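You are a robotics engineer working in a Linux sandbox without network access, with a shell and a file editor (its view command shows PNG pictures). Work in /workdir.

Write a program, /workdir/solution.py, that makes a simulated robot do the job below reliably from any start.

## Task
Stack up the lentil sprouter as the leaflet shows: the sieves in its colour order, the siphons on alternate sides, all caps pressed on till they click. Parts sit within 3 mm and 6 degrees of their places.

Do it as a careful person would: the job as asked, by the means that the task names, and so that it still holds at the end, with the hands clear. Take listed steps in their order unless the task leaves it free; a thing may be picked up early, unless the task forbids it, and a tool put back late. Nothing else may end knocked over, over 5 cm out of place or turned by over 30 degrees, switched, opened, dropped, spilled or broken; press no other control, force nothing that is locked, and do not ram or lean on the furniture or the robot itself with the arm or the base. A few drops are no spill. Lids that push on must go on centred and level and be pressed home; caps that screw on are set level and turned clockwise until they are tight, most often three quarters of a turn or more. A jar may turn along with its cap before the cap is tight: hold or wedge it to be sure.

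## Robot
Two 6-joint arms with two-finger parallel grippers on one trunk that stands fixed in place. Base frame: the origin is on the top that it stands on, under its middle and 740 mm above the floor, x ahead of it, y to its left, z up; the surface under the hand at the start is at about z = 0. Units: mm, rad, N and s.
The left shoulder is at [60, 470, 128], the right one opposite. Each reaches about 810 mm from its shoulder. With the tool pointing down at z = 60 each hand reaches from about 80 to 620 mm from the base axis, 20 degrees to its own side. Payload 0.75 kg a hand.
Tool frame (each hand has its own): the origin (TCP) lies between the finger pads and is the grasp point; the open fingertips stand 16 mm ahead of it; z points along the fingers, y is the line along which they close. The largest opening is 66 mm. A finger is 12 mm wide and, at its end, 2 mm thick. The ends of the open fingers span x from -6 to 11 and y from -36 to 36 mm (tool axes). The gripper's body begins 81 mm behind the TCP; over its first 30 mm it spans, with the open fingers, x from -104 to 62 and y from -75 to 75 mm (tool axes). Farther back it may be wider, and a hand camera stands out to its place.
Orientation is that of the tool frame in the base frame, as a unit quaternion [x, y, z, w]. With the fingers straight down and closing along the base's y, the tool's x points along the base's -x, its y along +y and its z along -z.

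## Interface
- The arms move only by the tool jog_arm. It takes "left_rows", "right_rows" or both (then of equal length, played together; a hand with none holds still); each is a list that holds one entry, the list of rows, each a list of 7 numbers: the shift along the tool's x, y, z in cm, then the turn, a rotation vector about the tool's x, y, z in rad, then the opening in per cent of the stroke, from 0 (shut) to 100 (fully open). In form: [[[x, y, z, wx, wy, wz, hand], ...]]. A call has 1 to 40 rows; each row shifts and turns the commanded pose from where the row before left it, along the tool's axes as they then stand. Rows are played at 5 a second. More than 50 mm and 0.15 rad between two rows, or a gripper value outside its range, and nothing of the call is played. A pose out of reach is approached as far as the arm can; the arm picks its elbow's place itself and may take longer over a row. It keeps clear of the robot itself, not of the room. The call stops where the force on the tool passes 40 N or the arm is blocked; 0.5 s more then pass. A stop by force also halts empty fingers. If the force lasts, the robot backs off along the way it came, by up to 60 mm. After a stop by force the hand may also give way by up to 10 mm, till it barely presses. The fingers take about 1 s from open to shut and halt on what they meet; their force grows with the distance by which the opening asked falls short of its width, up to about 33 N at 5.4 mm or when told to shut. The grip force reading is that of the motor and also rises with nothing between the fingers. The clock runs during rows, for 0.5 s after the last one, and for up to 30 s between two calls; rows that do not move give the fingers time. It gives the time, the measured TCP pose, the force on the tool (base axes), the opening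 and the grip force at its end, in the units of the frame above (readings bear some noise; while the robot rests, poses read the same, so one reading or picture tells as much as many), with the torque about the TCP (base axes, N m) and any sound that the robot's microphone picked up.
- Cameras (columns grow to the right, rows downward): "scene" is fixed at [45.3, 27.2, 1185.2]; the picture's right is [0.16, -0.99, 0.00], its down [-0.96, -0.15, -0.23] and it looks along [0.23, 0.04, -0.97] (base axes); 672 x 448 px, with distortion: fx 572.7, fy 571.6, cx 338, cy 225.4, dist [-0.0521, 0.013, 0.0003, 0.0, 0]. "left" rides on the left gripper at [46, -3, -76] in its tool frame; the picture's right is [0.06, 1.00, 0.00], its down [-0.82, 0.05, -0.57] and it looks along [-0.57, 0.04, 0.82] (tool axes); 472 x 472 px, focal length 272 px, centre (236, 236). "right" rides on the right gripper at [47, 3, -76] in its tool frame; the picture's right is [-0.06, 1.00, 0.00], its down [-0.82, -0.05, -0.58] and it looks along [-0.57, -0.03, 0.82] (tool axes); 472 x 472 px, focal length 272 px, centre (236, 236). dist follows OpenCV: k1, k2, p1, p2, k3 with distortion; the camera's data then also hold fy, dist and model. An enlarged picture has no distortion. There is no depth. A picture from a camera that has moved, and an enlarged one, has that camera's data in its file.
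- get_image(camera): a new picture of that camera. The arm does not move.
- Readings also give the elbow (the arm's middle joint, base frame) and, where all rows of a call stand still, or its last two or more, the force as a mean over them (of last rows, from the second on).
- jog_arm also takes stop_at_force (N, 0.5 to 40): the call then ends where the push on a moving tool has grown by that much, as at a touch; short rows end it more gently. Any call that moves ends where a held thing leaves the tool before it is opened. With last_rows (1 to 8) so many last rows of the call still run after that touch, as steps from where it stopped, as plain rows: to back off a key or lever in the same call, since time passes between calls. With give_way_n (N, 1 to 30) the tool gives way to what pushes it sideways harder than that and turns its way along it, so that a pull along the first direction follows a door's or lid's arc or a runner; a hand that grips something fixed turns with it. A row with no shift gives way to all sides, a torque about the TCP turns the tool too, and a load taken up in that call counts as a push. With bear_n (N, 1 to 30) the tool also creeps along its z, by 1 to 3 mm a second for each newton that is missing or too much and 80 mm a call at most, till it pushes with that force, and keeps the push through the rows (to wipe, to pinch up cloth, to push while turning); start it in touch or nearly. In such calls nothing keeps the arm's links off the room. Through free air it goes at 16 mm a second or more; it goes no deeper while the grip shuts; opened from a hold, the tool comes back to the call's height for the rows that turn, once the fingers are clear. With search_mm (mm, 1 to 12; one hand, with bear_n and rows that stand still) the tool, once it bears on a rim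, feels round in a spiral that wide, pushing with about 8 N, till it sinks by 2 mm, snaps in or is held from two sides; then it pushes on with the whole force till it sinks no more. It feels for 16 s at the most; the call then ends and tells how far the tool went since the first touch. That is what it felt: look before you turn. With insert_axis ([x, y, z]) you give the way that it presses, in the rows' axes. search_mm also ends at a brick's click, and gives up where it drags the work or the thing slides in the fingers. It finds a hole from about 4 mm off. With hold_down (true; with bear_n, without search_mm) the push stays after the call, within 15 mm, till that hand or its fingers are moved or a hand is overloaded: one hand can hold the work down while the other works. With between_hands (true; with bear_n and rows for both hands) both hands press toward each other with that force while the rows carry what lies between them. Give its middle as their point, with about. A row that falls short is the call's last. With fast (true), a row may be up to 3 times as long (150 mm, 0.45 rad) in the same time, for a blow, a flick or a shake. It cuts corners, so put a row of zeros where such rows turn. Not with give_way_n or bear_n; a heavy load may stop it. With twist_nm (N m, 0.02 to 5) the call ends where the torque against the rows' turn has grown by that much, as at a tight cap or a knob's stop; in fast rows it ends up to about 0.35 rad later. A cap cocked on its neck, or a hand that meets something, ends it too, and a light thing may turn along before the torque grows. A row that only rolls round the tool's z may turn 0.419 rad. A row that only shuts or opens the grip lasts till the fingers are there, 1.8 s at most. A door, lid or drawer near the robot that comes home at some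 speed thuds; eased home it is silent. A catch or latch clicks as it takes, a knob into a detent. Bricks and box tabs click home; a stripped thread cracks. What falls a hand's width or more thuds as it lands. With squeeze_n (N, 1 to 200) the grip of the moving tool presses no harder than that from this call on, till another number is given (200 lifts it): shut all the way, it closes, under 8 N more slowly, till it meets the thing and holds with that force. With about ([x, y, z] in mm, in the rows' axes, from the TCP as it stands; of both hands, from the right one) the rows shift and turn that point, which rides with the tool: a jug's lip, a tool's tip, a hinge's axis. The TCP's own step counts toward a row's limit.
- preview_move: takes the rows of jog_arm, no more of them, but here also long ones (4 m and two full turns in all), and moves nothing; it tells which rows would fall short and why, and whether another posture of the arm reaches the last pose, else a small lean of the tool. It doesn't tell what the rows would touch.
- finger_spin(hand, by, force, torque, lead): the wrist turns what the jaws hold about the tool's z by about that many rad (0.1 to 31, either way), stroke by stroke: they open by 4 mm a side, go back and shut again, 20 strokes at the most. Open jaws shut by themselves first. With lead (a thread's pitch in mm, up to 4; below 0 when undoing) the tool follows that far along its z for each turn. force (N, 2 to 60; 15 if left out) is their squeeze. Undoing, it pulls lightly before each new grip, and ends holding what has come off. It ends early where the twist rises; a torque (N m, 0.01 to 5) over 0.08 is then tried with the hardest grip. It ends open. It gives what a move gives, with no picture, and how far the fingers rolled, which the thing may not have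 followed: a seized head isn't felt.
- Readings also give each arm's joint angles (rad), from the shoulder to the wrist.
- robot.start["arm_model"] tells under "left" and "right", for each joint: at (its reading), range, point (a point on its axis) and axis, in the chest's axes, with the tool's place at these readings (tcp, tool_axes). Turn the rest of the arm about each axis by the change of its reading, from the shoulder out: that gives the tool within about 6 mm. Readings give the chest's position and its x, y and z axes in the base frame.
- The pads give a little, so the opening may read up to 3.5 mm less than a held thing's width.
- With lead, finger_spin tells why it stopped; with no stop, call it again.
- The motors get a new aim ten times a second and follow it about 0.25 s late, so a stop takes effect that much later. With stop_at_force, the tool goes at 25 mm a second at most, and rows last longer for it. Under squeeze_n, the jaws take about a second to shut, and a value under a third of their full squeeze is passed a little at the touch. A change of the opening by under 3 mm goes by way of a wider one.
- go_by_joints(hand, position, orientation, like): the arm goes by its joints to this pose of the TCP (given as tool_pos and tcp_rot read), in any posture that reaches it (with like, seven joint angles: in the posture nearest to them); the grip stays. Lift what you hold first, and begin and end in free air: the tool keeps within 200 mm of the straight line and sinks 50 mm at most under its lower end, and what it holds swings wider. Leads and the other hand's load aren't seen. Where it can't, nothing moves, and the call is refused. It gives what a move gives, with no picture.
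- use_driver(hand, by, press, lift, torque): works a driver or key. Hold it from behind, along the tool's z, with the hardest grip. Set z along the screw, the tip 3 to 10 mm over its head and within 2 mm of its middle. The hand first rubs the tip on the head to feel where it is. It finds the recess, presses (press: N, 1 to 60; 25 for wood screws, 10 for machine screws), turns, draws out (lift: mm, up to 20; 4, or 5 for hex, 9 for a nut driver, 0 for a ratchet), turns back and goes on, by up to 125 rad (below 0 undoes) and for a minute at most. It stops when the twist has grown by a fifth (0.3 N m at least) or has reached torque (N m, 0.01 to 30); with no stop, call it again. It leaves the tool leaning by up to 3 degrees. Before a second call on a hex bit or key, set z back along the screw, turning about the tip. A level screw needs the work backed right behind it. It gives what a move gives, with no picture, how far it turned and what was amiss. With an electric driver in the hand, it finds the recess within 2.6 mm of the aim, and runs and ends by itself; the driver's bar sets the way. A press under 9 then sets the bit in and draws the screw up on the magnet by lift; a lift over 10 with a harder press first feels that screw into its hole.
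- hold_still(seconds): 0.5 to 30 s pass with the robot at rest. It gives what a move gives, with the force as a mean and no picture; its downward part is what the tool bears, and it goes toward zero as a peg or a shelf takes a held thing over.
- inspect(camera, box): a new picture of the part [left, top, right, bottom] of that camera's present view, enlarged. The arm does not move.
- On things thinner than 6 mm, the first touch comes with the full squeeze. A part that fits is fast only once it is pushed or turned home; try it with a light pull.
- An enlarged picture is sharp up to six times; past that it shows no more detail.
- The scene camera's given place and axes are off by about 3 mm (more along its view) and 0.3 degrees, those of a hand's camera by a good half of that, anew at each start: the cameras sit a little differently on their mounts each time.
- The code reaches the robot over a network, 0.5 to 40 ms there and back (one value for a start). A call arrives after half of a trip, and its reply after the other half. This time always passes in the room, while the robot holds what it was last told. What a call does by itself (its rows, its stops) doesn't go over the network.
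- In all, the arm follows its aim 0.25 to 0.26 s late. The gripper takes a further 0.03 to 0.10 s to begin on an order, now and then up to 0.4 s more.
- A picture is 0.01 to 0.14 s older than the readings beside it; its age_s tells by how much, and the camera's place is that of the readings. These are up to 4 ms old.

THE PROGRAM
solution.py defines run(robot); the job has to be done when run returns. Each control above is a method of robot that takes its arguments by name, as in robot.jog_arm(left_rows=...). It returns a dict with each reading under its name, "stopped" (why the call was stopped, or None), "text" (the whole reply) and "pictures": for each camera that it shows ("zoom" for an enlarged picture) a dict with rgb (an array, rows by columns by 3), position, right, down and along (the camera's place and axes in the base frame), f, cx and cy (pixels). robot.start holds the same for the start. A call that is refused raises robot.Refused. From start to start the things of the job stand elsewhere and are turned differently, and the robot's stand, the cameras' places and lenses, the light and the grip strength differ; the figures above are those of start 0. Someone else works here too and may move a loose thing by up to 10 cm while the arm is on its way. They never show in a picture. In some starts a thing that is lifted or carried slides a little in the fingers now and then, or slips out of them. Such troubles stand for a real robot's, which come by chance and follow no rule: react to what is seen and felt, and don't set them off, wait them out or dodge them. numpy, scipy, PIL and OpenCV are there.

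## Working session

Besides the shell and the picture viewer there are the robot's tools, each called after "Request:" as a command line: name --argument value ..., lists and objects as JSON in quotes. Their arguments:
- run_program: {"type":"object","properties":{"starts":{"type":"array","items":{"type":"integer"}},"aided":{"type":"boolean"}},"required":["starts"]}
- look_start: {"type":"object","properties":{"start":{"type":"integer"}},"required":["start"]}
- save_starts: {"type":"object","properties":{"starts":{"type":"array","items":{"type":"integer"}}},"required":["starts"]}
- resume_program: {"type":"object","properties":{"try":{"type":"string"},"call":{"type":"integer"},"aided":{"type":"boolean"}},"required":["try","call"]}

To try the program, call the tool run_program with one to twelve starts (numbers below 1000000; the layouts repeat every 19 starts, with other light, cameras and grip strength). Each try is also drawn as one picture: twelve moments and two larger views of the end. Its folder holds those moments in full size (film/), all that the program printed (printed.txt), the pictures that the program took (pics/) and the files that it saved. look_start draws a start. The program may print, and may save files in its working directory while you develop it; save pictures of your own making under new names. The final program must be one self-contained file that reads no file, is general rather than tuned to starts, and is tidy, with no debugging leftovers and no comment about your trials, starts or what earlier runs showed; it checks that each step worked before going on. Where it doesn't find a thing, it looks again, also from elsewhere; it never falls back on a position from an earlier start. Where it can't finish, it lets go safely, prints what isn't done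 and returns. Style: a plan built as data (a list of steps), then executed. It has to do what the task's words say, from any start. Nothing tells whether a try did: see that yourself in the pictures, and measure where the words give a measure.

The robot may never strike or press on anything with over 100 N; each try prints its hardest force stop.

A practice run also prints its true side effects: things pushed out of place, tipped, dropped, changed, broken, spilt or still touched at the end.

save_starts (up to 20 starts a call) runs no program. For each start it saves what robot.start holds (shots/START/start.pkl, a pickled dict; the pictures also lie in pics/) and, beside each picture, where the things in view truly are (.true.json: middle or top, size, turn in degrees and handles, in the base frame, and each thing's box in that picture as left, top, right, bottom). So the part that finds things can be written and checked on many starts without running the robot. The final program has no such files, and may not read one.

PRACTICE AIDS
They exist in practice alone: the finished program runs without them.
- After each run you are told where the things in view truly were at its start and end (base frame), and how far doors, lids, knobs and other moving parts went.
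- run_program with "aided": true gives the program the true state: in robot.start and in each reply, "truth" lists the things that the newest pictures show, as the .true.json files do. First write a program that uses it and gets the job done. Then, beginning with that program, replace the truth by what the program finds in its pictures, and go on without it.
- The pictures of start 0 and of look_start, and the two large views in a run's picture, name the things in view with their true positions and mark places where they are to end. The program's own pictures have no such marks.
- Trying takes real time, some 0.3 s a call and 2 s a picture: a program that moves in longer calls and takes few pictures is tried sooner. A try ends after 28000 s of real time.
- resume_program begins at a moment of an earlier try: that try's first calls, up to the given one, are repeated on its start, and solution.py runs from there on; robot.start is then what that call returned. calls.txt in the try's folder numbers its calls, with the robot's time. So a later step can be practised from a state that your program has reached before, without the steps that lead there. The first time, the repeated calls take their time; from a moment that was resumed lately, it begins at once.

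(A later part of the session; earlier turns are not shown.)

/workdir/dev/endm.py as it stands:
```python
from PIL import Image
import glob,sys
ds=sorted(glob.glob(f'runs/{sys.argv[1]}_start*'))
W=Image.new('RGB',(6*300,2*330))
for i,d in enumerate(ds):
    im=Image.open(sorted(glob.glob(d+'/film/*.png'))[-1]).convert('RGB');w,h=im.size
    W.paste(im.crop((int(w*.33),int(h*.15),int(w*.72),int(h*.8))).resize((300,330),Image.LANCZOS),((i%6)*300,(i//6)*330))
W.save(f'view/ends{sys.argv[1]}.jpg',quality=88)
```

```bash
cd /workdir && python3 dev/endm.py 056; ls runs/056_start170; cat runs/056_start170/printed.txt | head; head -c 1500 runs/056_start170/calls.txt; for d in runs/056_*; do echo $d $(grep -c -i click $d/calls.txt); done
```

```text
calls.txt
film
film.png
pics
printed.txt
solution.py
The sprouter is stacked up.
1 0.8 s go_by_joints
2 3.5 s jog_arm
3 4.3 s go_by_joints
4 8.1 s jog_arm
5 8.1 s inspect
6 8.3 s inspect
7 8.4 s inspect
8 8.4 s inspect
9 8.4 s inspect
10 8.4 s inspect
11 8.4 s inspect
12 8.5 s inspect
13 8.5 s inspect
14 8.5 s inspect
15 41.2 s jog_arm
16 41.2 s get_image
17 44.8 s jog_arm
18 44.8 s get_image
19 49.9 s jog_arm
20 49.9 s get_image
21 57.6 s jog_arm
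22 57.6 s get_image
23 61.4 s jog_arm
24 64.2 s jog_arm
25 64.2 s get_image
26 67.8 s jog_arm
27 67.9 s get_image
28 72.1 s jog_arm
29 72.1 s get_image
30 79.2 s jog_arm
31 79.2 s get_image
32 88.0 s jog_arm
33 88.0 s get_image
34 90.1 s jog_arm
35 90.1 s get_image
36 92.2 s jog_arm
37 93.7 s jog_arm
38 95.2 s jog_arm
39 97.1 s jog_arm
40 101.8 s jog_arm
41 101.8 s get_image
42 107.8 s jog_arm
43 107.8 s get_image
44 109.8 s jog_arm
45 115.2 s jog_arm
46 115.2 s get_image
47 117.1 s jog_arm
48 119.0 s jog_arm
49 119.0 s get_image
50 121.8 s jog_arm
51 123.6 s jog_arm
52 123.6 s get_image
53 128.7 s jog_arm
54 134.1 s jog_arm
55 134.1 s get_image
56 136.3 s jog_arm
57 136.3 s get_image
58 138.3 s jog_arm
59 138.3 s get_image
60 140.3 s jog_arm
61 142.2 s jog_arm
62 144.3 s jog_arm
63 144.8 s inspect
64 153.5 s jog_arm
65 154.3 s jog_arm
66 154.3 s get_image
67 159.5 s jog_arm
68 159.5 s get_image
69 159.7 s get_image
70 161.6 s jog_arm
71 170.2 s jog_arm
72 171.9 s jog_arm
73 171.9 s get_image
74 173.8 s jog_arm
75 175.8 s jog_arm
76 175.8 s get_image
77 175.9 s get_image
78 177.6 s jog_arm
79 179.3 s jog_arm
80 runs/056_start160 0
runs/056_start161 0
runs/056_start162 0
runs/056_start163 0
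runs/056_start164 0
runs/056_start165 0
runs/056_start166 0
runs/056_start167 0
runs/056_start168 0
runs/056_start169 0
runs/056_start170 0
runs/056_start171 0
```

View /workdir/view/ends056.jpg

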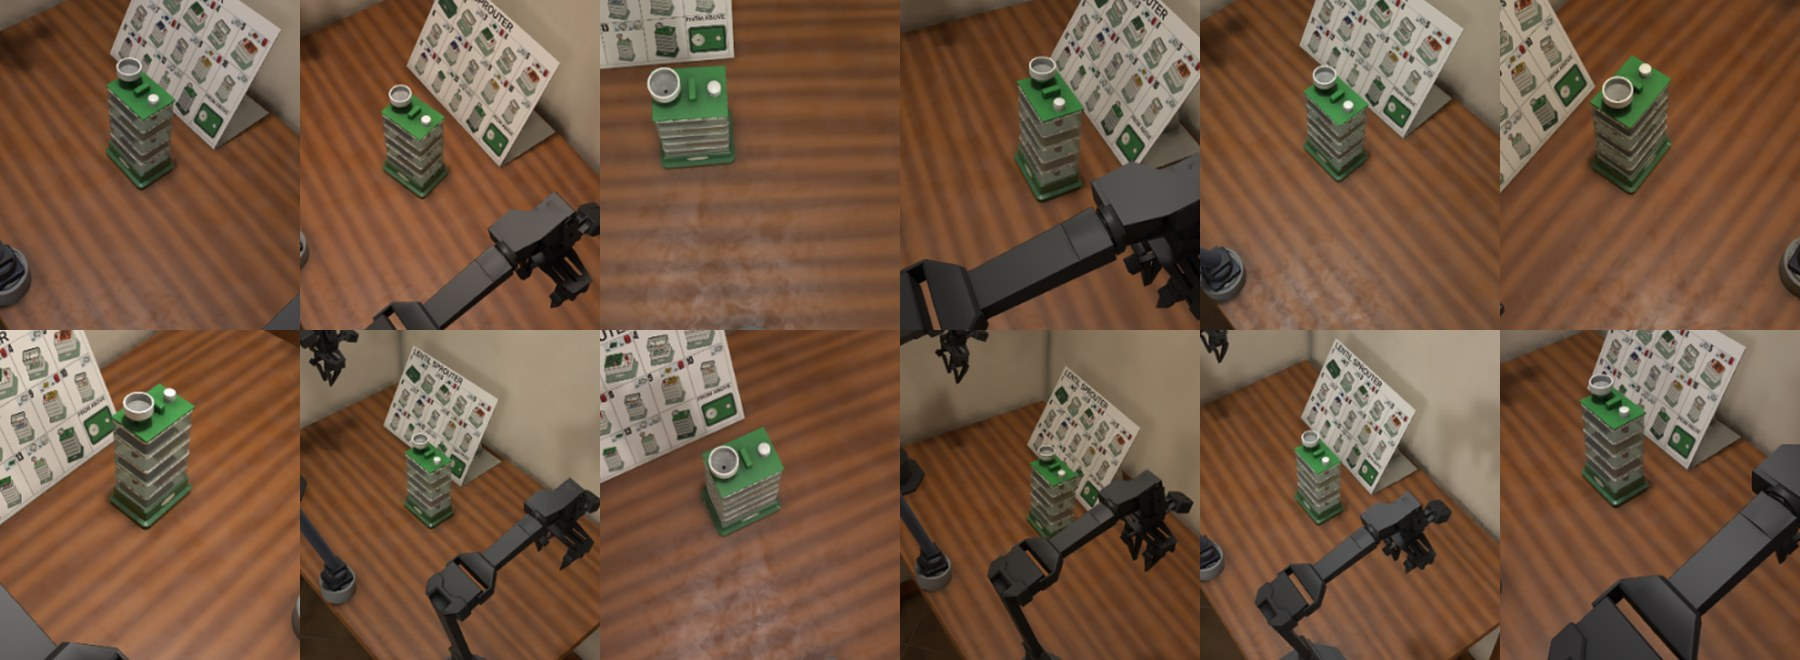

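```bash
cd /workdir && cat src/i_job.py
```

```text
# ---------------------------------------------------------------- fitting a part

WHOLLY_SEEN = 0.58      # a tray that is gripped at the wrong place still has up to this much support
SEAT_PLAY = spread((0.7, 0.7, 0.2), (0.15 * DEG, 0.15 * DEG, 0.6 * DEG))


@dataclass
class Step:
    what: str
    shape: Shape
    seat: np.ndarray            # the part's pose on the pan, tray or lid that carries it
    entry: float                # the height over the seat at which the part can first touch
    clicks: bool = False
    slant: float = 48 * DEG     # how far from upright it is best watched
    lead_in: float = 0.0        # how far along x from its seat it is best put into the tray
    drop: float = -0.5          # how far over its seat it is let go; below zero it is leant on

    @property
    def rise(self):
        return self.entry + 22


def likeliest_aside(failures):
    """Where a part should go in, if it has not at these places beside its supposed seat."""
    grid = np.array(list(itertools.product(*[np.arange(-4, 4.1, 0.5)] * 2, [0])))
    chance = np.exp(-np.hypot(norm(grid, axis=1), 1))
    for failure in failures:
        chance *= 1 - 0.8 * np.exp(-(norm(grid - failure, axis=1) / 1.8) ** 2)
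    return grid[chance.argmax()]


class Fitting:
    """One arm fits the part that it holds while the other hand's camera watches."""

    TRIES = 8

    def __init__(self, arm, step):
        self.arm, self.step, self.cell = arm, step, arm.cell
        self.thing, self.base, self.pan = arm.load, arm.cell.carriers()[-1], arm.cell.stack[0]
        self.lookouts, self.aside = [], np.zeros(3)

    @property
    def target(self):
        return self.base.frame @ self.step.seat

    @property
    def clicked(self):
        return self.step.clicks and self.cell.clicked

    def over(self, height):
        lead_in = self.step.lead_in * (height > 2 * FOOT)
        return shifted(self.target @ flat(lead_in, 0) @ inv(self.thing.local), UP * height + self.aside)

    def misfit(self):
        """The part's way aside from its seat, and how far its highest point is above it."""
        skin = self.thing.shape.skin
        gaps = apply(self.thing.frame, skin) - apply(self.target, skin)
        trace("misfit", offset(self.thing.frame, self.target) / (1, 1, 1, DEG, DEG, DEG), gaps[:, 2].max().round(1), truth_of(self.thing, self.base))
        return gaps.mean(0) * (1, 1, 0), gaps[:, 2].max()

    def is_within(self, height):
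        beside, above = self.misfit()
        return norm(beside) < 6 and above < height

    def check_base(self, view, slack):
        stack = sorted(self.cell.stack, key=lambda thing: thing is not self.base)
        found = self.cell.track(view, stack, slack)
        if self.cell.share_in_sight(view, self.base) > 0.4:
            self.base.merit = found.support
            if found.support < SEEN:
                show("nobase")
                raise Trouble("the stack is not where it was seen")
        if self.base is not self.pan and self.cell.share_in_sight(view, self.pan) > 0.15:
            self.cell.measure(view, self.pan, 0.65)

    def allow_for_jolt(self):
        """A touch may have shifted the stack, and made it lean within the play of its trays."""
        self.cell.belief.loosen(self.cell.stack, PUSHED / 50)
        if self.base is not self.pan:
            self.cell.belief.loosen(self.cell.stack[1:], PUSHED / 50)

    def gauge_lean(self):
        """Sees from high above, as far as the arms allow, how the stack stands on its pan."""
        if self.base is not self.pan:
            view = self.cell.zoom((self.base.place + self.pan.place + UP * RIM) / 2, 2)
            for thing in (self.base, self.pan):
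                if self.cell.share_in_sight(view, thing) > 0.3:
                    found = self.cell.measure(view, thing, 0.7)
                    trace("gauge", thing.shape.name, "%.2f/%.2f" % (found.support, found.share), self.base.place - self.pan.place)

    def change_lookout(self):
        self.lookouts.reverse()
        return look_from(self.arm.other, self.lookouts[-1])

    def look(self, view):
        """Measures the part in free air, and its carrier; tells how well the part matches."""
        self.check_base(view, PUSHED / 16)
        support = check_hold(self.arm, view).support
        show("look")
        trace("", self.misfit()[1])
        return support

    def look_in_touch(self):
        """Measures the part while it may be pushed askew in the fingers."""
        self.cell.belief.loosen([self.thing], play_between_pads(self.thing, 0.7, 2 * DEG))
        look_at_load(self.arm, self.base if self.step.lead_in else None)
        check_hold(self.arm, self.cell.view_from(self.arm.other))
        show("touch")

    def bring(self):
        arm, step = self.arm, self.step
        if arm.side * (arm.frame[1, 3] - self.base.place[1]) < -40:
            go_home(arm)
        line_up(arm, self.target, UP * step.rise)
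        postures = [arm.joints_for(self.over(height)) for height in (step.entry + 10, 0, step.rise + 30)]
        busy = [arm.balls(joints, arm.gap) for joints in (*postures, arm.joints)]
        sights = [apply(shifted(self.target, UP * (step.entry + 10)), self.thing.shape.skin),
                  apply(self.base.frame, self.base.shape.solids[0].rings[0][::9])]
        self.lookouts = lookouts(arm.other, sights, busy, step.slant)
        self.allow_for_jolt()
        self.gauge_lean()
        self.check_base(self.change_lookout(), PUSHED)
        show("base")
        travel(arm, arm.joints_for(self.over(step.rise)))

    def aim(self):
        """Brings the part to just above where it goes in, watched from two sides."""
        arm = self.arm
        look_at_load(arm)
        support = self.look(self.cell.view_from(arm.other))
        if Obstacles(arm, leeway=0.9).cost(self.over(0), arm.gap, 0 * UP) == np.inf:
            raise Trouble(f"the {self.thing.shape.name} has slid too far in the fingers")
        arm.move(self.over(self.step.entry + 10))
        support = max(support, self.look(self.change_lookout()))
        if support < (WHOLLY_SEEN if self.thing.shape is TRAY else SEEN):
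            put_back(arm)
            raise Trouble(f"the {self.thing.shape.name} is not held as it seemed to be")
        settle(arm, self.over(self.step.entry + 3), (1, 3))

    def sink(self):
        """Lowers the part until it rests; tells whether it has gone into its seat."""
        if self.step.lead_in:
            self.arm.move(self.over(self.step.entry - 9), pace=3)
            self.look_in_touch()
            if self.misfit()[1] > self.step.entry - 3:
                return False
            settle(self.arm, self.over(FOOT + 4), (1.5, 3), tries=2)
        for _ in range(2):
            if not self.is_within(self.step.drop + 2):
                self.arm.move(self.over(self.step.drop - 1), pace=3)
            if self.clicked:
                return True
        self.look_in_touch()
        return self.is_within(0.65 * FOOT)

    def press(self, force):
        """Bears straight down with that force, then eases off."""
        arm = self.arm
        reply = arm.play([arm.told(arm.aim)] * 10, bear_n=force, insert_axis=(-arm.frame[2, :3]).tolist())
        trace("press", force, reply.get("heard"), reply[arm.name + "_force"])
        arm.get_in_step()
        arm.move(arm.frame)

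    def press_with_fingertips(self):
        """Pushes on the top of a cap that stands on its peg, until it is heard to click."""
        arm, top = self.arm, self.thing.shape.skin[:, 2].max()
        tip = (PAD[0] - np.clip(20 * arm.frame[2, 0], -4, 4), 0, FINGER[0, 2])
        ready = shifted(arm.frame, apply(self.target, UP * (top + 3)) - apply(arm.frame, tip))
        clear = arm.frame
        arm.grip(0)
        for force in (12, 18, 26):
            if not self.clicked:
                settle(arm, ready, (1, 2))
                self.press(force)
                arm.move(shifted(arm.frame, UP * 10))
        arm.move(clear)

    def straighten(self):
        """Steers the seated part to its place over the pan, so that the trays' play does not add up.

        A sieve lies loose and cannot draw its tray along, so it goes to the middle of its bed.
        """
        self.aside = (self.pan.place - self.base.place) * (1, 1, 0) * (not self.step.lead_in)
        trace("lean", -self.aside, self.misfit()[0] - self.aside)
        if norm(self.misfit()[0] - self.aside) > 0.55:
            settle(self.arm, self.over(self.step.drop), (0.5, 3), tries=4 if self.step.lead_in else 2)
            self.cell.belief.loosen(self.cell.stack[1:] or [self.pan], PUSHED / 25)
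            self.cell.belief.tie(self.thing, self.base, self.step.seat, spread((1.2, 1.2, 9), 9 * DEG))

    def check_seat(self):
        """Makes sure that the part, free of the fingers, sits in its seat."""
        for look in (lambda: self.cell.view_from(self.arm.other), self.change_lookout):
            self.cell.belief.loosen([self.thing], spread((1.5, 1.5, 2), 2 * DEG))
            fits = self.cell.review(look(), [self.thing])
            show("end")
            if any(found.support > SEEN for found in fits.values()) and self.is_within(0.6 * FOOT):
                return
        raise Trouble(f"the {self.thing.shape.name} is not seen to sit level in its place")

    def release(self):
        """Presses the part home if it is a cap, and lets go of it."""
        if self.step.clicks and not self.clicked:
            self.press(14)
        self.straighten()
        let_go(self.arm, UP * (self.step.entry + 25))
        if self.step.clicks and not self.clicked:
            self.press_with_fingertips()
        if not self.clicked:
            self.check_seat()
            if self.step.clicks:
                raise Trouble(f"the {self.thing.shape.name} was not heard to click")
        self.allow_for_jolt()
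        self.cell.belief.tie(self.thing, self.base, self.step.seat, SEAT_PLAY)
        self.thing.merit = 1.0
        self.cell.stack.append(self.thing)

    def carry_out(self):
        self.bring()
        failures, self.cell.clicked = [], False
        while len(failures) < self.TRIES:
            self.aim()
            if self.sink():
                return self.release()
            beside, above = self.misfit()
            failures.append(beside)
            self.aside = likeliest_aside(failures)
            trace("RETRY", self.aside)
            self.arm.move(shifted(self.arm.frame, UP * max(self.step.entry + 16 - above, 10)))
            self.allow_for_jolt()
            self.cell.belief.loosen([self.thing], play_between_pads(self.thing, 0.7, 2 * DEG))
        raise Trouble(f"the {self.thing.shape.name} would not go into its place")


# ---------------------------------------------------------------- the job

ATTEMPTS = 7


def make_plan(levels):
    """The leaflet's steps. The pan's x axis points to the robot's right, a tray's to its siphon."""
    plan, facing_right = [], True
    for level, (colour, on_right) in enumerate(levels, 1):
        turn = 0 if on_right == facing_right else np.pi
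        plan += [
            Step(f"tray {level}", TRAY, flat(0, 0, RIM - FOOT, turn), FOOT),
            Step(f"{colour} sieve", SIEVES[colour], flat(BED_X, 0, FLOOR), RIM - FLOOR,
                 lead_in=3, drop=2),
            Step(f"siphon cap {level}", CAP, flat(SIPHON_X, 0, FLOOR), SIPHON_TOP - FLOOR, clicks=True)]
        facing_right = on_right
    return plan + [
        Step("lid", LID, flat(0, 0, RIM - FOOT), FOOT),
        Step("funnel", FUNNEL, flat(COLLAR_X, 0, COLLAR_TOP + FUNNEL_NECK) @ DOWN,
             FUNNEL_TIP - FUNNEL_NECK, slant=62 * DEG),
        Step("vent cap", VENT, flat(VENT_X, 0, LID_TOP), VENT_TOP - LID_TOP, clicks=True)]


def draw_back(arm):
    """Gets a hand out from among the things after its work was broken off."""
    balls = arm.balls(arm.joints, arm.gap)
    if between_balls(balls, arm.other.balls(arm.other.joints, arm.other.gap)) < 30 and not arm.load:
        arm.move(shifted(arm.frame, (0, arm.side * LIFT, 0)))
    elif Obstacles(arm).room(balls).min() < RIM + 5:
        for away in np.outer((50, 30, 15), arm.way_up(arm.frame[:3, 3])):
            if arm.joints_for(shifted(arm.frame, away))[2] > LOWEST[2] - 0.1:
                arm.move(shifted(arm.frame, away))
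                break


def clear_hands(cell):
    """Leaves both hands empty and in free air."""
    for arm in cell.arms:
        if arm.load and arm.gap < 0.4 * arm.grasp.width:
            cell.forget(arm.load)
            arm.load = None
        draw_back(arm)
    for arm in cell.arms:
        if arm.load:
            with suppress(Trouble):
                find_stack(cell)
            go_home(arm.other)
            put_aside(arm)


def persist(cell, action, *arguments):
    """Does an action, clearing up and starting it afresh whenever it runs into trouble."""
    for attempt in range(1, ATTEMPTS + 1):
        try:
            if attempt > 1:
                clear_hands(cell)
            return action(cell, *arguments)
        except (Trouble, cell.robot.Refused, np.linalg.LinAlgError) as trouble:
            trace("TROUBLE", trouble)
            if attempt == ATTEMPTS:
                raise Trouble(trouble) from trouble


def do_step(cell, step):
    find_stack(cell)
    Fitting(fetch(cell, step), step).carry_out()
    cell.leeway = 0.0
    for arm in cell.arms:
        arm.balked.clear()


def withdraw(cell):
    clear_hands(cell)
    for arm in cell.arms:
        go_home(arm)


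def run(robot):
    cell, plan = Cell(robot), None
    try:
        plan = make_plan(persist(cell, study_leaflet))
        persist(cell, survey)
        while plan:
            persist(cell, do_step, plan[0])
            del plan[0]
        print("The sprouter is stacked up.")
    except Trouble as trouble:
        undone = ", ".join(step.what for step in plan) if plan else "the whole stack"
        print(f"Stopped, as {trouble}. Not done: {undone}.")
    try:
        persist(cell, withdraw)
    except Trouble as trouble:
        print(f"The hands are not clear, as {trouble}.")
```

```bash
cd /workdir && cat src/g_plan.py src/b_shape.py
```

```text
# ---------------------------------------------------------------- grasps and ways

PAD = np.array([2.5, 0.0, 9.0])
LEANS = np.arange(-48, 49, 8) * DEG
LIFT = 65.0                         # the length of the straight way to and from a grasp
TAKING, LETTING_GO = 17.0, 7.0      # how much wider than a thing the fingers then open
AWKWARD = 9.0                       # the cost of a route at which a detour is considered


def walls(cell):
    """The table stands in a corner; its walls may begin just beyond the outermost things."""
    far, left = np.max([(740, 610), *[thing.place[:2] + thing.shape.girth + 60 for thing in cell.things
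                                      if thing.shape is not LEAFLET]], axis=0)
    return [(WALL, flat(far + 1000, 0)), (WALL, flat(0, left + 1000)), (WALL, flat(0, -1680))]


class Obstacles:
    """What an arm must keep clear of."""

    def __init__(self, arm, without=(), extra=(), leeway=0.0):
        bodies = [TABLE_TOP, *FIXTURES, *walls(arm.cell), *extra]
        bodies += [(thing.shape, thing.frame) for thing in arm.cell.things
                   if thing.hand is not arm and thing not in without]
        self.hulls = np.vstack([shape.hull for shape, _ in bodies]).T[..., None]
        self.backs = np.array([inv(frame) for shape, frame in bodies for _ in shape.hull])
        self.arm, self.leeway = arm, max(leeway, arm.cell.leeway)

    def room(self, balls):
        """The free distance round each ball."""
        x, y, z = (self.backs[:, :3, :3] @ balls[:, :3].T + self.backs[:, :3, 3:]).transpose(1, 0, 2)
        centre, _, long, wide, inner, bottom, outer, top = self.hulls
        dx, dy = abs(x - centre) - long, abs(y) - wide
        radius = np.hypot(np.maximum(dx, 0), np.maximum(dy, 0)) + np.minimum(np.maximum(dx, dy), 0)
        aside = np.maximum(radius - outer, np.where(inner > FILLED, inner - radius, FILLED))
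        above = np.maximum(z - top, bottom - z)
        apart = np.hypot(np.maximum(aside, 0), np.maximum(above, 0))
        return (apart + np.minimum(np.maximum(aside, above), 0)).min(0) - balls[:, 3]

    def cost(self, tool, gap, away):
        """How awkward it is to come to a tool pose from that far away; infinite if impossible."""
        arm, gap = self.arm, min(gap, STROKE)
        ends = np.array([arm.joints_for(tool), arm.joints_for(shifted(tool, away))])
        slack = np.minimum(ends - LOWEST, HIGHEST - ends).min(0)
        if slack.min() < -0.1 * self.leeway or np.ptp(ends, axis=0).max() > 1.2 + self.leeway:
            return np.inf
        balls = np.vstack([arm.balls(joints, gap) for joints in ends])
        spare = (self.room(balls) / (1.5 + 0.25 * balls[:, 3])).min()
        if spare < 1 - self.leeway:
            return np.inf
        drawbacks = np.exp([*-slack / (0.1, 0.1, 0.25, 0.1, 0.1, 0.1),
                            1 - arm.off_own_foot(ends[0], gap) / 6,
                            *[-(norm(ends - joints, axis=1).min() / 0.35) ** 2 for joints in arm.balked]])
        return 3 / spare ** 2 + 3 * drawbacks.sum() + 0.05 * ends[0, 5] ** 2

    def best_grasps(self, frame, options, away, spare):
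        """For each family the cost and its cheapest grasp at frame, the fingers open by spare."""
        best = {}
        for grasp in options:
            cost = self.cost(frame @ grasp.tool, grasp.width + spare, away)
            if cost < best.get(grasp.family, [np.inf])[0]:
                best[grasp.family] = cost, grasp
        return best

    def takes(self, frame, options):
        return self.best_grasps(frame, options, self.arm.way_up(frame[:3, 3]) * LIFT, TAKING)


@dataclass(eq=False)
class Grasp:
    tool: np.ndarray        # in the thing's frame
    width: float
    family: tuple           # grasps of one family differ only by a symmetry of the thing
    cost: float


@cache
def grasps(shape, from_below=False):
    if shape is TRAY:
        holds = [((x, y, 30), 3, turn + half, cost) for side in (1, -1) for half in (0, 180)
                 for x, y, turn, cost in ((0, side * 41.1, 0, 0), (25, side * 41.1, 0, 0.8),
                                          (-25, side * 41.1, 0, 0.8), (side * 58.6, 0, 90, 0.5))]
    elif shape is LID:
        holds = [((HANDLE_X, 0, 22), width, turn + half, cost) for half in (0, 180)
                 for width, turn, cost in ((13.5, 90, 0), (35, 0, 1.5))]
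    elif shape is FUNNEL:
        holds = [((0, 0, 6), 50, 0, 0) if from_below else ((0, 0, 39.5), 12, 0, 0)]
    elif shape in (CAP, VENT):
        holds = [((0, 0, 13 if shape is CAP else 11.5), 2 * shape.girth, 0, 0)]
    else:
        holds = [((0, 0, 16.5), 12, turn, 0) for turn in range(0, 180, 20)]
    upright = np.eye(4) if from_below else DOWN
    # At its widest lean a hand can take a cap that lies on its side, though only with the very tips.
    tips = dict.fromkeys(LEANS[[0, -1]], PAD + 4.5 * UP) if shape is CAP else {}
    return [Grasp(way @ flat(*point, turn * DEG) @ upright @ pose(turn=rot((0, -lean, 0)))
                  @ pose(-tips.get(lean, PAD)),
                  width, (index, lean), cost + ((lean + 4 * DEG) / (26 * DEG)) ** 2)
            for index, (point, width, turn, cost) in enumerate(holds)
            for way in shape.turns for lean in LEANS]


@dataclass
class Route:
    """One arm's share in bringing a thing somewhere."""

    cost: float = np.inf
    arm: Arm = None
    grasp: Grasp = None
    target: np.ndarray = None


def cheapest(routes):
    return min(routes, key=lambda route: route.cost, default=Route())


def joined(arm, takes, puts, target):
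    """The best route that takes a thing with one of takes and leaves it with one of puts."""
    return cheapest([Route(grasp.cost + cost + puts[family][0], arm, grasp, target)
                     for family, (cost, grasp) in takes.items() if family in puts])


def direct_route(cell, thing, source, target, rise, extra=()):
    routes, options = [], grasps(thing.shape, target[2, 2] < 0)
    for arm in cell.arms:
        obstacles = Obstacles(arm, [thing], extra)
        puts = obstacles.best_grasps(target, options, UP * rise, LETTING_GO)
        fitting = [grasp for grasp in options if grasp.family in puts]
        routes.append(joined(arm, obstacles.takes(source, fitting), puts, target))
    return cheapest(routes)


def free_poses(cell, thing):
    """Poses for a thing on free parts of the table, those handiest for both arms first."""
    spots = np.array(list(itertools.product(range(120, 480, 20), range(-400, 401, 20))), float)
    room = np.full(len(spots), 60.0)
    for shape, frame in FIXTURES + [(t.shape, t.frame) for t in cell.things if t is not thing]:
        apart = norm(spots[:, None] - apply(frame, shape.skin)[:, :2], axis=2).min(1)
        room = np.minimum(room, apart - norm(thing.shape.skin[:, :2], axis=1).max())
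        room[norm(spots - frame[:2, 3], axis=1) < shape.girth] = 0
    reach = np.max([norm(spots - arm.shoulder[:2], axis=1) for arm in cell.arms], axis=0)
    from_stack = norm(spots - cell.stack[0].place[:2], axis=1)
    chosen = []
    for index in np.argsort(reach - 2 * room - np.minimum(from_stack, 200)):
        if room[index] > 10 and all(norm(spots[index] - spot) > 70 for spot in chosen):
            chosen.append(spots[index])
    yaws = yaw_of(cell.stack[0].frame) + np.arange(0, 2 * np.pi / thing.shape.ways, np.pi / 2)
    return [flat(*spot, 0, yaw) for spot in chosen for yaw in yaws]


def relay_route(cell, thing, target, rise):
    """The best route to a free place from which the thing can then be taken to target."""
    best = Route()
    for stop in free_poses(cell, thing):
        route = direct_route(cell, thing, thing.frame, stop, LIFT)
        if route.cost < best.cost:
            route.cost += direct_route(cell, thing, stop, target, rise).cost
            best = cheapest([best, route])
        if best.cost < AWKWARD:
            break
    return best


def between_balls(some, others):
    return (norm(some[:, None, :3] - others[:, :3], axis=2) - some[:, 3:] - others[:, 3]).min()


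def hand_over_routes(giver, thing, takes, target, rise):
    """The giver's and the taker's routes that turn a thing over between their hands.

    takes holds the giver's possible grasps; the taker comes from the thing's other end.
    """
    taker, from_below = giver.other, target[2, 2] < 0
    giving, taking = Obstacles(giver, [thing]), Obstacles(taker, [thing])
    puts = taking.best_grasps(target, grasps(thing.shape, from_below), UP * rise, LETTING_GO)
    given = [grasp for grasp in grasps(thing.shape, not from_below) if grasp.family in takes]
    taken = [grasp for grasp in grasps(thing.shape, from_below) if grasp.family in puts]
    toward_giver = np.array([0, giver.side, 0])
    turn = rot((np.pi / 2 * giver.side * (-1 if from_below else 1), 0, 0))
    pairs = [(Route(), Route())]
    for place in itertools.product((170, 230), (-50, 0, 50), (300, 380, 460)):
        meeting = pose(place, turn)
        gives = giving.best_grasps(meeting, given, toward_giver * LIFT, TAKING)
        first = joined(giver, takes, gives, meeting)
        second = joined(taker, taking.best_grasps(meeting, taken, -toward_giver * LIFT, TAKING), puts, target)
        if first.arm and second.arm:
            hands = [arm.balls(arm.joints_for(meeting @ grasp.tool), STROKE)
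                     for arm, grasp in ((giver, gives[first.grasp.family][1]), (taker, second.grasp))]
            if between_balls(*[balls[balls[:, 3] > 15] for balls in hands]) > 40:
                pairs.append((first, second))
    return min(pairs, key=lambda pair: pair[0].cost + pair[1].cost)


def lookouts(arm, sights, busy, slant):
    """Two postures from which an arm's camera sees each group of points in sights.

    They look past the busy balls, about slant off the upright and as nearly crosswise as can be.
    """
    obstacles, points = Obstacles(arm), np.vstack(sights)
    middle = (points.min(0) + points.max(0)) / 2
    toward = np.arctan2(*(middle - arm.shoulder)[1::-1])
    camera_to_tool = pose(turn=rot((0, 20 * DEG, 0))) @ pose(-arm.mount[:3, 3])
    best = {}
    for bearing, flatter, farther, roll in itertools.product(
            np.arange(-90, 91, 15) * DEG, (0, 10, -10, 20), (0, 45, 110), (0, 50, -50, 100, -100)):
        tool = flat(*middle, toward + bearing) @ pose(turn=rot((0, -slant - flatter * DEG, 0))) \
            @ DOWN @ flat(0, 0, -200 - farther, roll * DEG) @ camera_to_tool
        cost, so_far = (flatter / 11) ** 2 + farther / 40, best.get(bearing, [np.inf])[0]
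        if cost > so_far or (cost := cost + obstacles.cost(tool, STROKE, 0 * UP)) >= so_far:
            continue
        joints, eye = arm.joints_for(tool), apply(tool, arm.mount[:3, 3])
        cost += sum(4 * behind_balls(busy[0], sight, eye).mean() for sight in sights)
        if cost < so_far and between_balls(arm.balls(joints, STROKE), np.vstack(busy)) > 30:
            best[bearing] = cost, joints
    if not best:
        raise Trouble(f"the {arm.name} hand has no place to look from")
    pair = min(itertools.combinations_with_replacement(best, 2),
               key=lambda two: best[two[0]][0] + best[two[1]][0] + 8 * np.cos(two[0] - two[1]) ** 2)
    trace("lookouts", [(round(b / DEG), round(best[b][0], 1)) for b in pair])
    return [best[bearing][1] for bearing in sorted(pair, key=lambda bearing: -best[bearing][0])]


def detours(arm, goal):
    """Postures by way of which an arm might get to goal: drawn in, raised or strewn about."""
    vias = []
    for joints in (arm.joints, goal):
        tool = arm.tool_at(joints)
        inward = unit((arm.shoulder - tool[:3, 3]) * (1, 1, 0))
        beside = [arm.joints_for(shifted(tool, inward * back + UP * up))
                  for back in (0, 50, 120, 220) for up in (0, 40, 100, 170, 240) if back or up]
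        vias += [via for via in beside if abs(via - joints).max() < 2]
    strewn = np.random.default_rng(0).normal((0, -0.2, 0.1, 0, 0, 0), 0.3, (30, 6))
    return np.clip([*vias, *np.linspace(arm.joints, goal, 30) + strewn], LOWEST, HIGHEST)


def way_to(arm, goal):
    """Joint waypoints that bring an arm and its load to goal, clear of everything."""
    obstacles, fence = Obstacles(arm), arm.other.balls(arm.other.joints, arm.other.gap)
    load = apply(arm.load.local, arm.load.shape.skin) if arm.load else np.zeros((0, 3))

    def room(joints):
        balls = np.vstack([arm.balls(joints, max(arm.gap, arm.opening)),
                           np.c_[apply(arm.tool_at(joints), load), np.zeros(len(load))]])
        return min(obstacles.room(balls).min(), between_balls(balls, fence))

    def free(joints):
        return room(joints) > min(22 - 16 * obstacles.leeway,
                                  *[spare - 3 + 40 * abs(joints - end).max() for end, spare in ends])

    @cache
    def clear(a, b):
        count = int((abs(nodes[b] - nodes[a]) * (25, 25, 25, 12, 12, 7)).max()) + 2
        return all(map(free, np.linspace(nodes[a], nodes[b], count)))

    ends = [(joints, room(joints)) for joints in (arm.joints, goal)]
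    nodes = np.array([arm.joints, goal, *filter(free, detours(arm, goal))])
    lengths = norm((nodes[:, None] - nodes) * (2, 2, 2, 1, 1, 0.3), axis=2) + 0.2
    for _ in range(600):
        left, onward = dijkstra(lengths, indices=1, return_predecessors=True)
        if left[0] == np.inf:
            break
        way = [0]
        while way[-1] != 1 and clear(way[-1], onward[way[-1]]):
            way.append(onward[way[-1]])
        if way[-1] == 1:
            return list(nodes[way[1:]])
        lengths[onward[way[-1]], way[-1]] = np.inf
    arm.cell.allow_less_room()
    raise Trouble(f"there is no clear way for the {arm.name} arm")


# ---------------------------------------------------------------- shapes of the parts

class Solid:
    """A convex profile of (radius, height) points swept round a rectangle or a point."""

    def __init__(self, profile, core=(0, 0), x=0.0):
        self.profile = np.array(profile, float)
        self.core = np.array(core, float)
        self.centre = np.array([x, 0.0])
        sides = unit(np.roll(self.profile, -1, 0) - self.profile)
        self.normals = np.c_[sides[:, 1], -sides[:, 0]]
        self.limits = (self.normals * self.profile).sum(1)
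        self.rings = [np.vstack(columns) for columns in zip(*[
            self.ring(i) for i, (radius, _) in enumerate(self.profile) if radius > FILLED])]

    def ring(self, index):
        """Points along one edge, their tangents and the normals of the two faces there."""
        radius, height = self.profile[index]
        places, outward = [], []
        for quarter, signs in enumerate(QUARTERS):
            out = np.array([np.cos(quarter * np.pi / 2), np.sin(quarter * np.pi / 2)])
            reach = self.core[1 - quarter % 2] + min(radius, 0)
            for along in spaced(-reach, reach, 2.5):
                places.append(out * (self.core + radius) + along * np.array([-out[1], out[0]]))
                outward.append(out)
            for angle in spaced(0, np.pi / 2, 1.5 / max(radius, 0.1)) + quarter * np.pi / 2:
                outward.append(np.array([np.cos(angle), np.sin(angle)]))
                places.append(self.core * signs + radius * outward[-1])
        outward, ones = np.array(outward), np.ones(len(places))
        faces = [np.c_[outward * n[0], ones * n[1]] for n in self.normals[[index - 1, index]]]
        return (np.c_[places + self.centre, ones * height],
                np.c_[-outward[:, 1], outward[:, 0], 0 * ones], *faces)

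    def outline(self, eye):
        """Points, tangents and outward normals of the contour as seen from eye."""
        points, tangents, before, after = self.rings
        rays = eye - points
        turning = (rays * before).sum(1) * (rays * after).sum(1) < 0
        pieces = [(points[turning], tangents[turning], (before + after)[turning])]
        for low, high, normal in zip(self.profile, np.roll(self.profile, -1, 0), self.normals):
            if abs(normal[0]) < 0.3 or min(low[0], high[0]) <= 0 or norm(high - low) < 2.5:
                continue
            for signs, side in itertools.product(QUARTERS, (1, -1)):
                corner = self.centre + self.core * signs
                toward = eye[:2] - corner
                cosine = (low[0] - normal[1] * (eye[2] - low[1]) / normal[0]) / norm(toward)
                angle = np.arctan2(toward[1], toward[0]) + side * np.arccos(np.clip(cosine, -1, 1))
                out = np.array([np.cos(angle), np.sin(angle)])
                if abs(cosine) < 1 and (out * signs > 0).all():
                    a, b = (np.r_[corner + out * end[0], end[1]] for end in (low, high))
                    shares = spaced(0, 1, 1.5 / norm(b - a))[:, None]
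                    pieces.append((a + shares * (b - a), unit(b - a) + 0 * shares,
                                   np.r_[out * normal[0], normal[1]] + 0 * shares))
        return [np.vstack(columns) for columns in zip(*pieces)]

    def distance(self, points):
        """About how far points lie outside the solid; below zero inside."""
        dx = np.abs(points[..., 0] - self.centre[0]) - self.core[0]
        dy = np.abs(points[..., 1]) - self.core[1]
        radius = np.hypot(np.maximum(dx, 0), np.maximum(dy, 0)) + np.minimum(np.maximum(dx, dy), 0)
        return np.max([radius * n[0] + points[..., 2] * n[1] - limit
                       for n, limit in zip(self.normals, self.limits)], axis=0)

    def hides(self, points, eye, margin):
        """Which points lie behind the solid, grown by margin, as seen from eye."""
        rays = unit(eye - points)
        rays[np.abs(rays) < 1e-6] = 1e-6
        wide = self.core + self.profile[:, 0].max()
        low = np.r_[self.centre - wide, self.profile[:, 1].min()] - max(margin, 0)
        high = np.r_[self.centre + wide, self.profile[:, 1].max()] + max(margin, 0)
        a, b = (low - points) / rays, (high - points) / rays
        enter, leave = np.maximum(np.minimum(a, b).max(1), 0), np.maximum(a, b).min(1)
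        crossing = np.flatnonzero(leave > enter)
        lengths = np.linspace(enter[crossing], leave[crossing], 32)[..., None]
        hidden = np.zeros(len(points), bool)
        hidden[crossing] = (self.distance(points[crossing] + lengths * rays[crossing]) < margin).any(0)
        return hidden


QUARTERS = np.array([(1, 1), (-1, 1), (-1, -1), (1, -1)])
FILLED = -200.0     # the inner radius of a profile that is not hollow


def spaced(low, high, step):
    count = int(round((high - low) / step))
    return low + (np.arange(count) + 0.5) * (high - low) / max(count, 1)


def block(length, width, corner, bottom, top, bevel=0.0, wall=None, x=0.0):
    """A box with round corners; with wall, only a frame of that thickness."""
    inner = FILLED if wall is None else corner - wall
    profile = [(inner, bottom), (corner, bottom), (corner, top - bevel)]
    profile += [(corner - bevel, top)] if bevel else []
    profile += [(inner + bevel, top), (inner, top - bevel)] if wall and bevel else [(inner, top)]
    return Solid(profile, (length / 2 - corner, width / 2 - corner), x)


def post(width, bottom, top, bevel=0.0, wall=None, x=0.0):
    return block(width, width, width / 2, bottom, top, bevel, wall, x)


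# Each colour's hue, as log(red / green) and log(blue / green), and the way in which its
# red, green and blue differ from those of the table.
COLOURS = {"white": ((0.08, -0.12), (-0.45, 0.2, 1)), "red": ((1.1, -0.35), (0.6, -1, -0.3)),
           "green": ((-0.25, -0.42), (-1, 1, 0.2)), "blue": ((-0.2, 0.3), (-1, 0, 1)),
           "orange": ((0.6, -0.72), (1, 0.3, -0.3)), "purple": ((0.33, 0.33), (-0.3, -0.5, 1)),
           "yellow": ((0.2, -1.05), (0.3, 1, -0.3))}


def hue_of(rgb):
    logs = np.log(rgb + 10)
    return logs[..., ::2] - logs[..., 1:2]


def colour_of(rgb):
    distances = [norm(hue_of(rgb) - hue, axis=-1) for hue, _ in COLOURS.values()]
    return np.array(list(COLOURS))[np.argmin(distances, axis=0)]


@dataclass(eq=False)
class Shape:
    name: str
    colour: str
    solids: list            # what stands out from the background
    marks: list = ()        # details that show by their shading alone
    milky: list = ()        # what hardly shows but hides what lies behind it
    clear: list = ()        # what neither shows nor hides
    period: float = 0.0     # the turn after which its outline is the same; 0 if round
    ways: int = 18          # in how many turns about its axis it may be fitted
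    level: float = 0.0      # the height of its outline as seen from above
    likeness: float = 0.7   # how well an outline must match to be taken for it
    slopes: tuple = (12, 25, 38)    # the degrees by which it may lie tilted after a fall

    def __post_init__(self):
        self.opaque = [*self.solids, *self.marks]
        self.screens = [*self.opaque, *self.milky]
        whole = [*self.screens, *self.clear]
        self.hull = np.array([[*s.centre, *s.core, *s.profile.min(0), *s.profile.max(0)] for s in whole])
        self.skin = np.vstack([s.rings[0][::min(7, len(s.rings[0]) // 16)] for s in whole])
        self.girth = (self.hull[:, 3] + self.hull[:, 6]).max()
        self.turns = [flat(0, 0, 0, 2 * np.pi * k / self.ways) for k in range(self.ways)]

    def tint(self, height):
        """How its colour differs from its background: the table or, higher up, the grey stack."""
        (red, blue), tint = COLOURS[self.colour]
        if height > 25 and self.colour in ("orange", "yellow"):
            tint = np.array([red, 0, blue]) - (red + blue) / 3
        return unit(np.array(tint, float))


RIM, FOOT, FLOOR = 40.0, 7.0, 7.2
SIPHON_X, SIPHON_TOP, BED_X = 42.0, 20.2, -17.6
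LID_TOP, HANDLE_X, COLLAR_X, COLLAR_TOP, VENT_X, VENT_TOP = 11.6, 4.9, -35.9, 20.4, 40.1, 20.0
FUNNEL_NECK, FUNNEL_TIP = 31.7, 42.4

PAN = Shape("drip pan", "green",
            [block(123, 88, 2.5, 10.8, RIM, 1.1, 3.9), block(140, 104.7, 12, 9.8, 10.8)],
            [block(140, 104.7, 12, 0, 9.8)], period=np.pi, ways=1, level=8, likeness=0.8)
TRAY = Shape("tray", "white", [block(120.2, 85.2, 8.6, 36.3, RIM, 0.2, 3.04)],
             [block(2.4, 75.4, 1, FLOOR, 14.5, 0.6, x=23.3), post(7.7, FLOOR, SIPHON_TOP, 1, x=SIPHON_X)],
             [block(113, 78, 5, 0, FLOOR)], [block(120, 85, 8, FOOT, RIM, wall=3)],
             period=np.pi, ways=1, level=39)
LID = Shape("lid", "green", [block(120, 84.9, 2, FOOT, LID_TOP, 1.8), block(112.5, 78.3, 4.2, 0, FOOT)],
            [post(21.7, LID_TOP, COLLAR_TOP, 0.8, 4.6, x=COLLAR_X),
             post(7.7, LID_TOP, VENT_TOP, 1, x=VENT_X),
             block(13.3, 35.2, 4, LID_TOP, 29.3, 2.2, x=HANDLE_X)],
            period=np.pi, ways=1, level=8)
FUNNEL = Shape("funnel", "white",
               [Solid([(FILLED, 0), (25, 0), (25, 15.2), (9.8, FUNNEL_NECK), (FILLED, FUNNEL_NECK)])],
               [post(12, FUNNEL_NECK, FUNNEL_TIP, 1)], level=10, slopes=(90, 127))
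CAP = Shape("siphon cap", "red", [post(15, 0, 18.2, 1.5)], level=9, slopes=(90,))
VENT = Shape("vent cap", "white", [post(21.4, 0, 14.9, 2)], level=7, slopes=(90,))
LEAFLET = Shape("leaflet", "white", [block(420, 297, 1, -2, 0)], clear=[block(420, 297, 1, -40, 0)])
SIEVES = {colour: Shape(colour + " sieve", colour, [block(76, 76, 5.7, 0, 5)],
                        [post(11.8, 5, 18.4, 0.8)], period=np.pi / 2, ways=2, level=3)
          for colour in ("blue", "green", "orange", "purple", "yellow")}
PARTS = {PAN: 1, TRAY: 5, LID: 1, **dict.fromkeys(SIEVES.values(), 1), FUNNEL: 1, VENT: 1, CAP: 5}

TABLE_TOP = Shape("table", "white", [block(900, 1500, 1, -100, 0)]), flat(330, 50)
WALL = Shape("wall", "white", [block(2000, 2000, 1, 0, 2000)])
# The robot's own camera post and the feet of its arms.
FIXTURES = [(Shape("fixture", "white", [solid]), flat(*place)) for solid, place in (
    (post(110, 0, 90), (0, 0)), (post(70, 0, 900), (-5, 0)),
    *itertools.product((post(200, 0, 8), post(135, 0, 85)), ((60, 470), (60, -470))))]
```

```bash
cd /workdir && cat dev/sv5.py; cat dev/main.py; cat dev/mk.sh; python3 dev/sv5.py 055 | head -70
```

```text
import sys,glob,re,pickle,numpy as np
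np.set_printoptions(precision=2,suppress=True,linewidth=200)
rows=[];C=['green','orange','blue','yellow','purple']
for pat in sys.argv[1:]:
  for d in sorted(glob.glob(f'runs/{pat}*')):
    T=open(d+'/trace.txt').read();L=pickle.load(open(d+'/log.pkl','rb'))
    for seg in re.split(r'\[\d+\] STEP ',T)[1:]:
        if 'sieve' not in seg.split('\n')[0] or ' end ' not in seg: continue
        c=seg.split()[0];lv=C.index(c)
        def rel(k,ref='tray'):
            tr=L[k][2].get('truth') or []
            s=[t for t in tr if t['name'].startswith(c)];b=[t for t in tr if ref in t['name'] and (ref=='pan' or abs(t['centre'][2]-53-33*lv)<3)]
            if not(s and b): return np.full(3,np.nan)
            y=np.radians(b[0]['yaw']);g=(-1)**lv if ref=='pan' else 1
            return np.subtract(s[0]['centre'],b[0]['centre'])+[g*17.6*np.cos(y),g*17.6*np.sin(y),4]
        last=lambda ref:next((r for k in range(len(L)-1,0,-1) if np.isfinite(r:=rel(k,ref)).all()),np.full(3,np.nan))
        kt=int(re.findall(r'\[(\d+)\] touch',seg)[-1]);ke=int(re.findall(r'\[(\d+)\] end',seg)[-1])
        n=seg.split(' lean ')[-1].count('settle')
        rows.append(np.r_[lv,n,rel(kt),rel(ke)[:2],last('tray')[:2],last('pan')[:2]])
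R=np.array(rows);f=lambda n,x:print(n,np.nanmean(x,0),np.nanstd(x,0),np.isfinite(x[:,0]).sum())
Z=R[R[:,1]==0];f('touch',Z[:,2:5]);f('release',Z[:,5:7]-Z[:,2:4]);f('end unsettled',Z[:,5:7]);f('end settled',R[R[:,1]>0][:,5:7]);f('later',R[:,7:9]-R[:,5:7]);f('final',R[:,7:9]);f('pan',R[:,9:11])
print('by level',*[np.nanmean(R[R[:,0]==l][:,7:9],0) for l in range(5)]);print('worst',np.sort(np.nan_to_num(np.linalg.norm(R[:,9:11],axis=1)))[-8:])
LAST=18
import traceback
_call=Cell.call
def call(s,name,**kw):
    r=_call(s,name,**kw)
    if r.get('heard') or r['stopped']: trace('REPLY',r.get('heard'),r['stopped'])
    return r
Cell.call=call
def run(robot):
    keep_journal()
    cell,st=begin(robot)
    try:
        if st is None:
            levels=persist(cell,study_leaflet);trace(levels);persist(cell,survey);k0=0
        else: k0,levels=st
        plan=make_plan(levels)
        for k in range(k0,min(LAST,len(plan))):
            checkpoint(cell,(k,levels));trace('STEP',plan[k].what,REC[0].log[-1][2]['time'],round(time.process_time()))
            persist(cell,do_step,plan[k])
        trace('DONE')
    except Trouble as e: trace('GAVE UP',e)
    except Exception: trace('CRASH',traceback.format_exc())
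    try: persist(cell,withdraw)
    except Exception: trace('CRASH',traceback.format_exc())
    finally: REC[0].save()
#!/bin/bash
# mk.sh main.py [run call]
cd /workdir; { cat src/*.py; if [ -n "$2" ]; then echo "RESUME=('$2',$3)"; else echo "RESUME=None"; fi; cat dev/rec.py $1; } > solution.py; python3 -c "import solution"
touch [-0.24 -0.17  1.21] [0.41 0.58 1.15] 14
release [0.   0.07] [0.   0.26] 14
end unsettled [-0.24 -0.1 ] [0.41 0.58] 14
end settled [0.15 0.49] [0.92 0.58] 11
later [ 0.01 -0.28] [0.54 0.66] 25
final [-0.21 -0.07] [0.65 0.76] 40
pan [0.43 0.  ] [0.89 0.91] 40
by level [-0.12  0.15] [-0.75 -0.15] [-0.25  0.02] [ 0.09 -0.15] [-0.01 -0.22]
worst [1.72 1.72 1.89 1.89 2.04 2.44 2.56 3.12]
```

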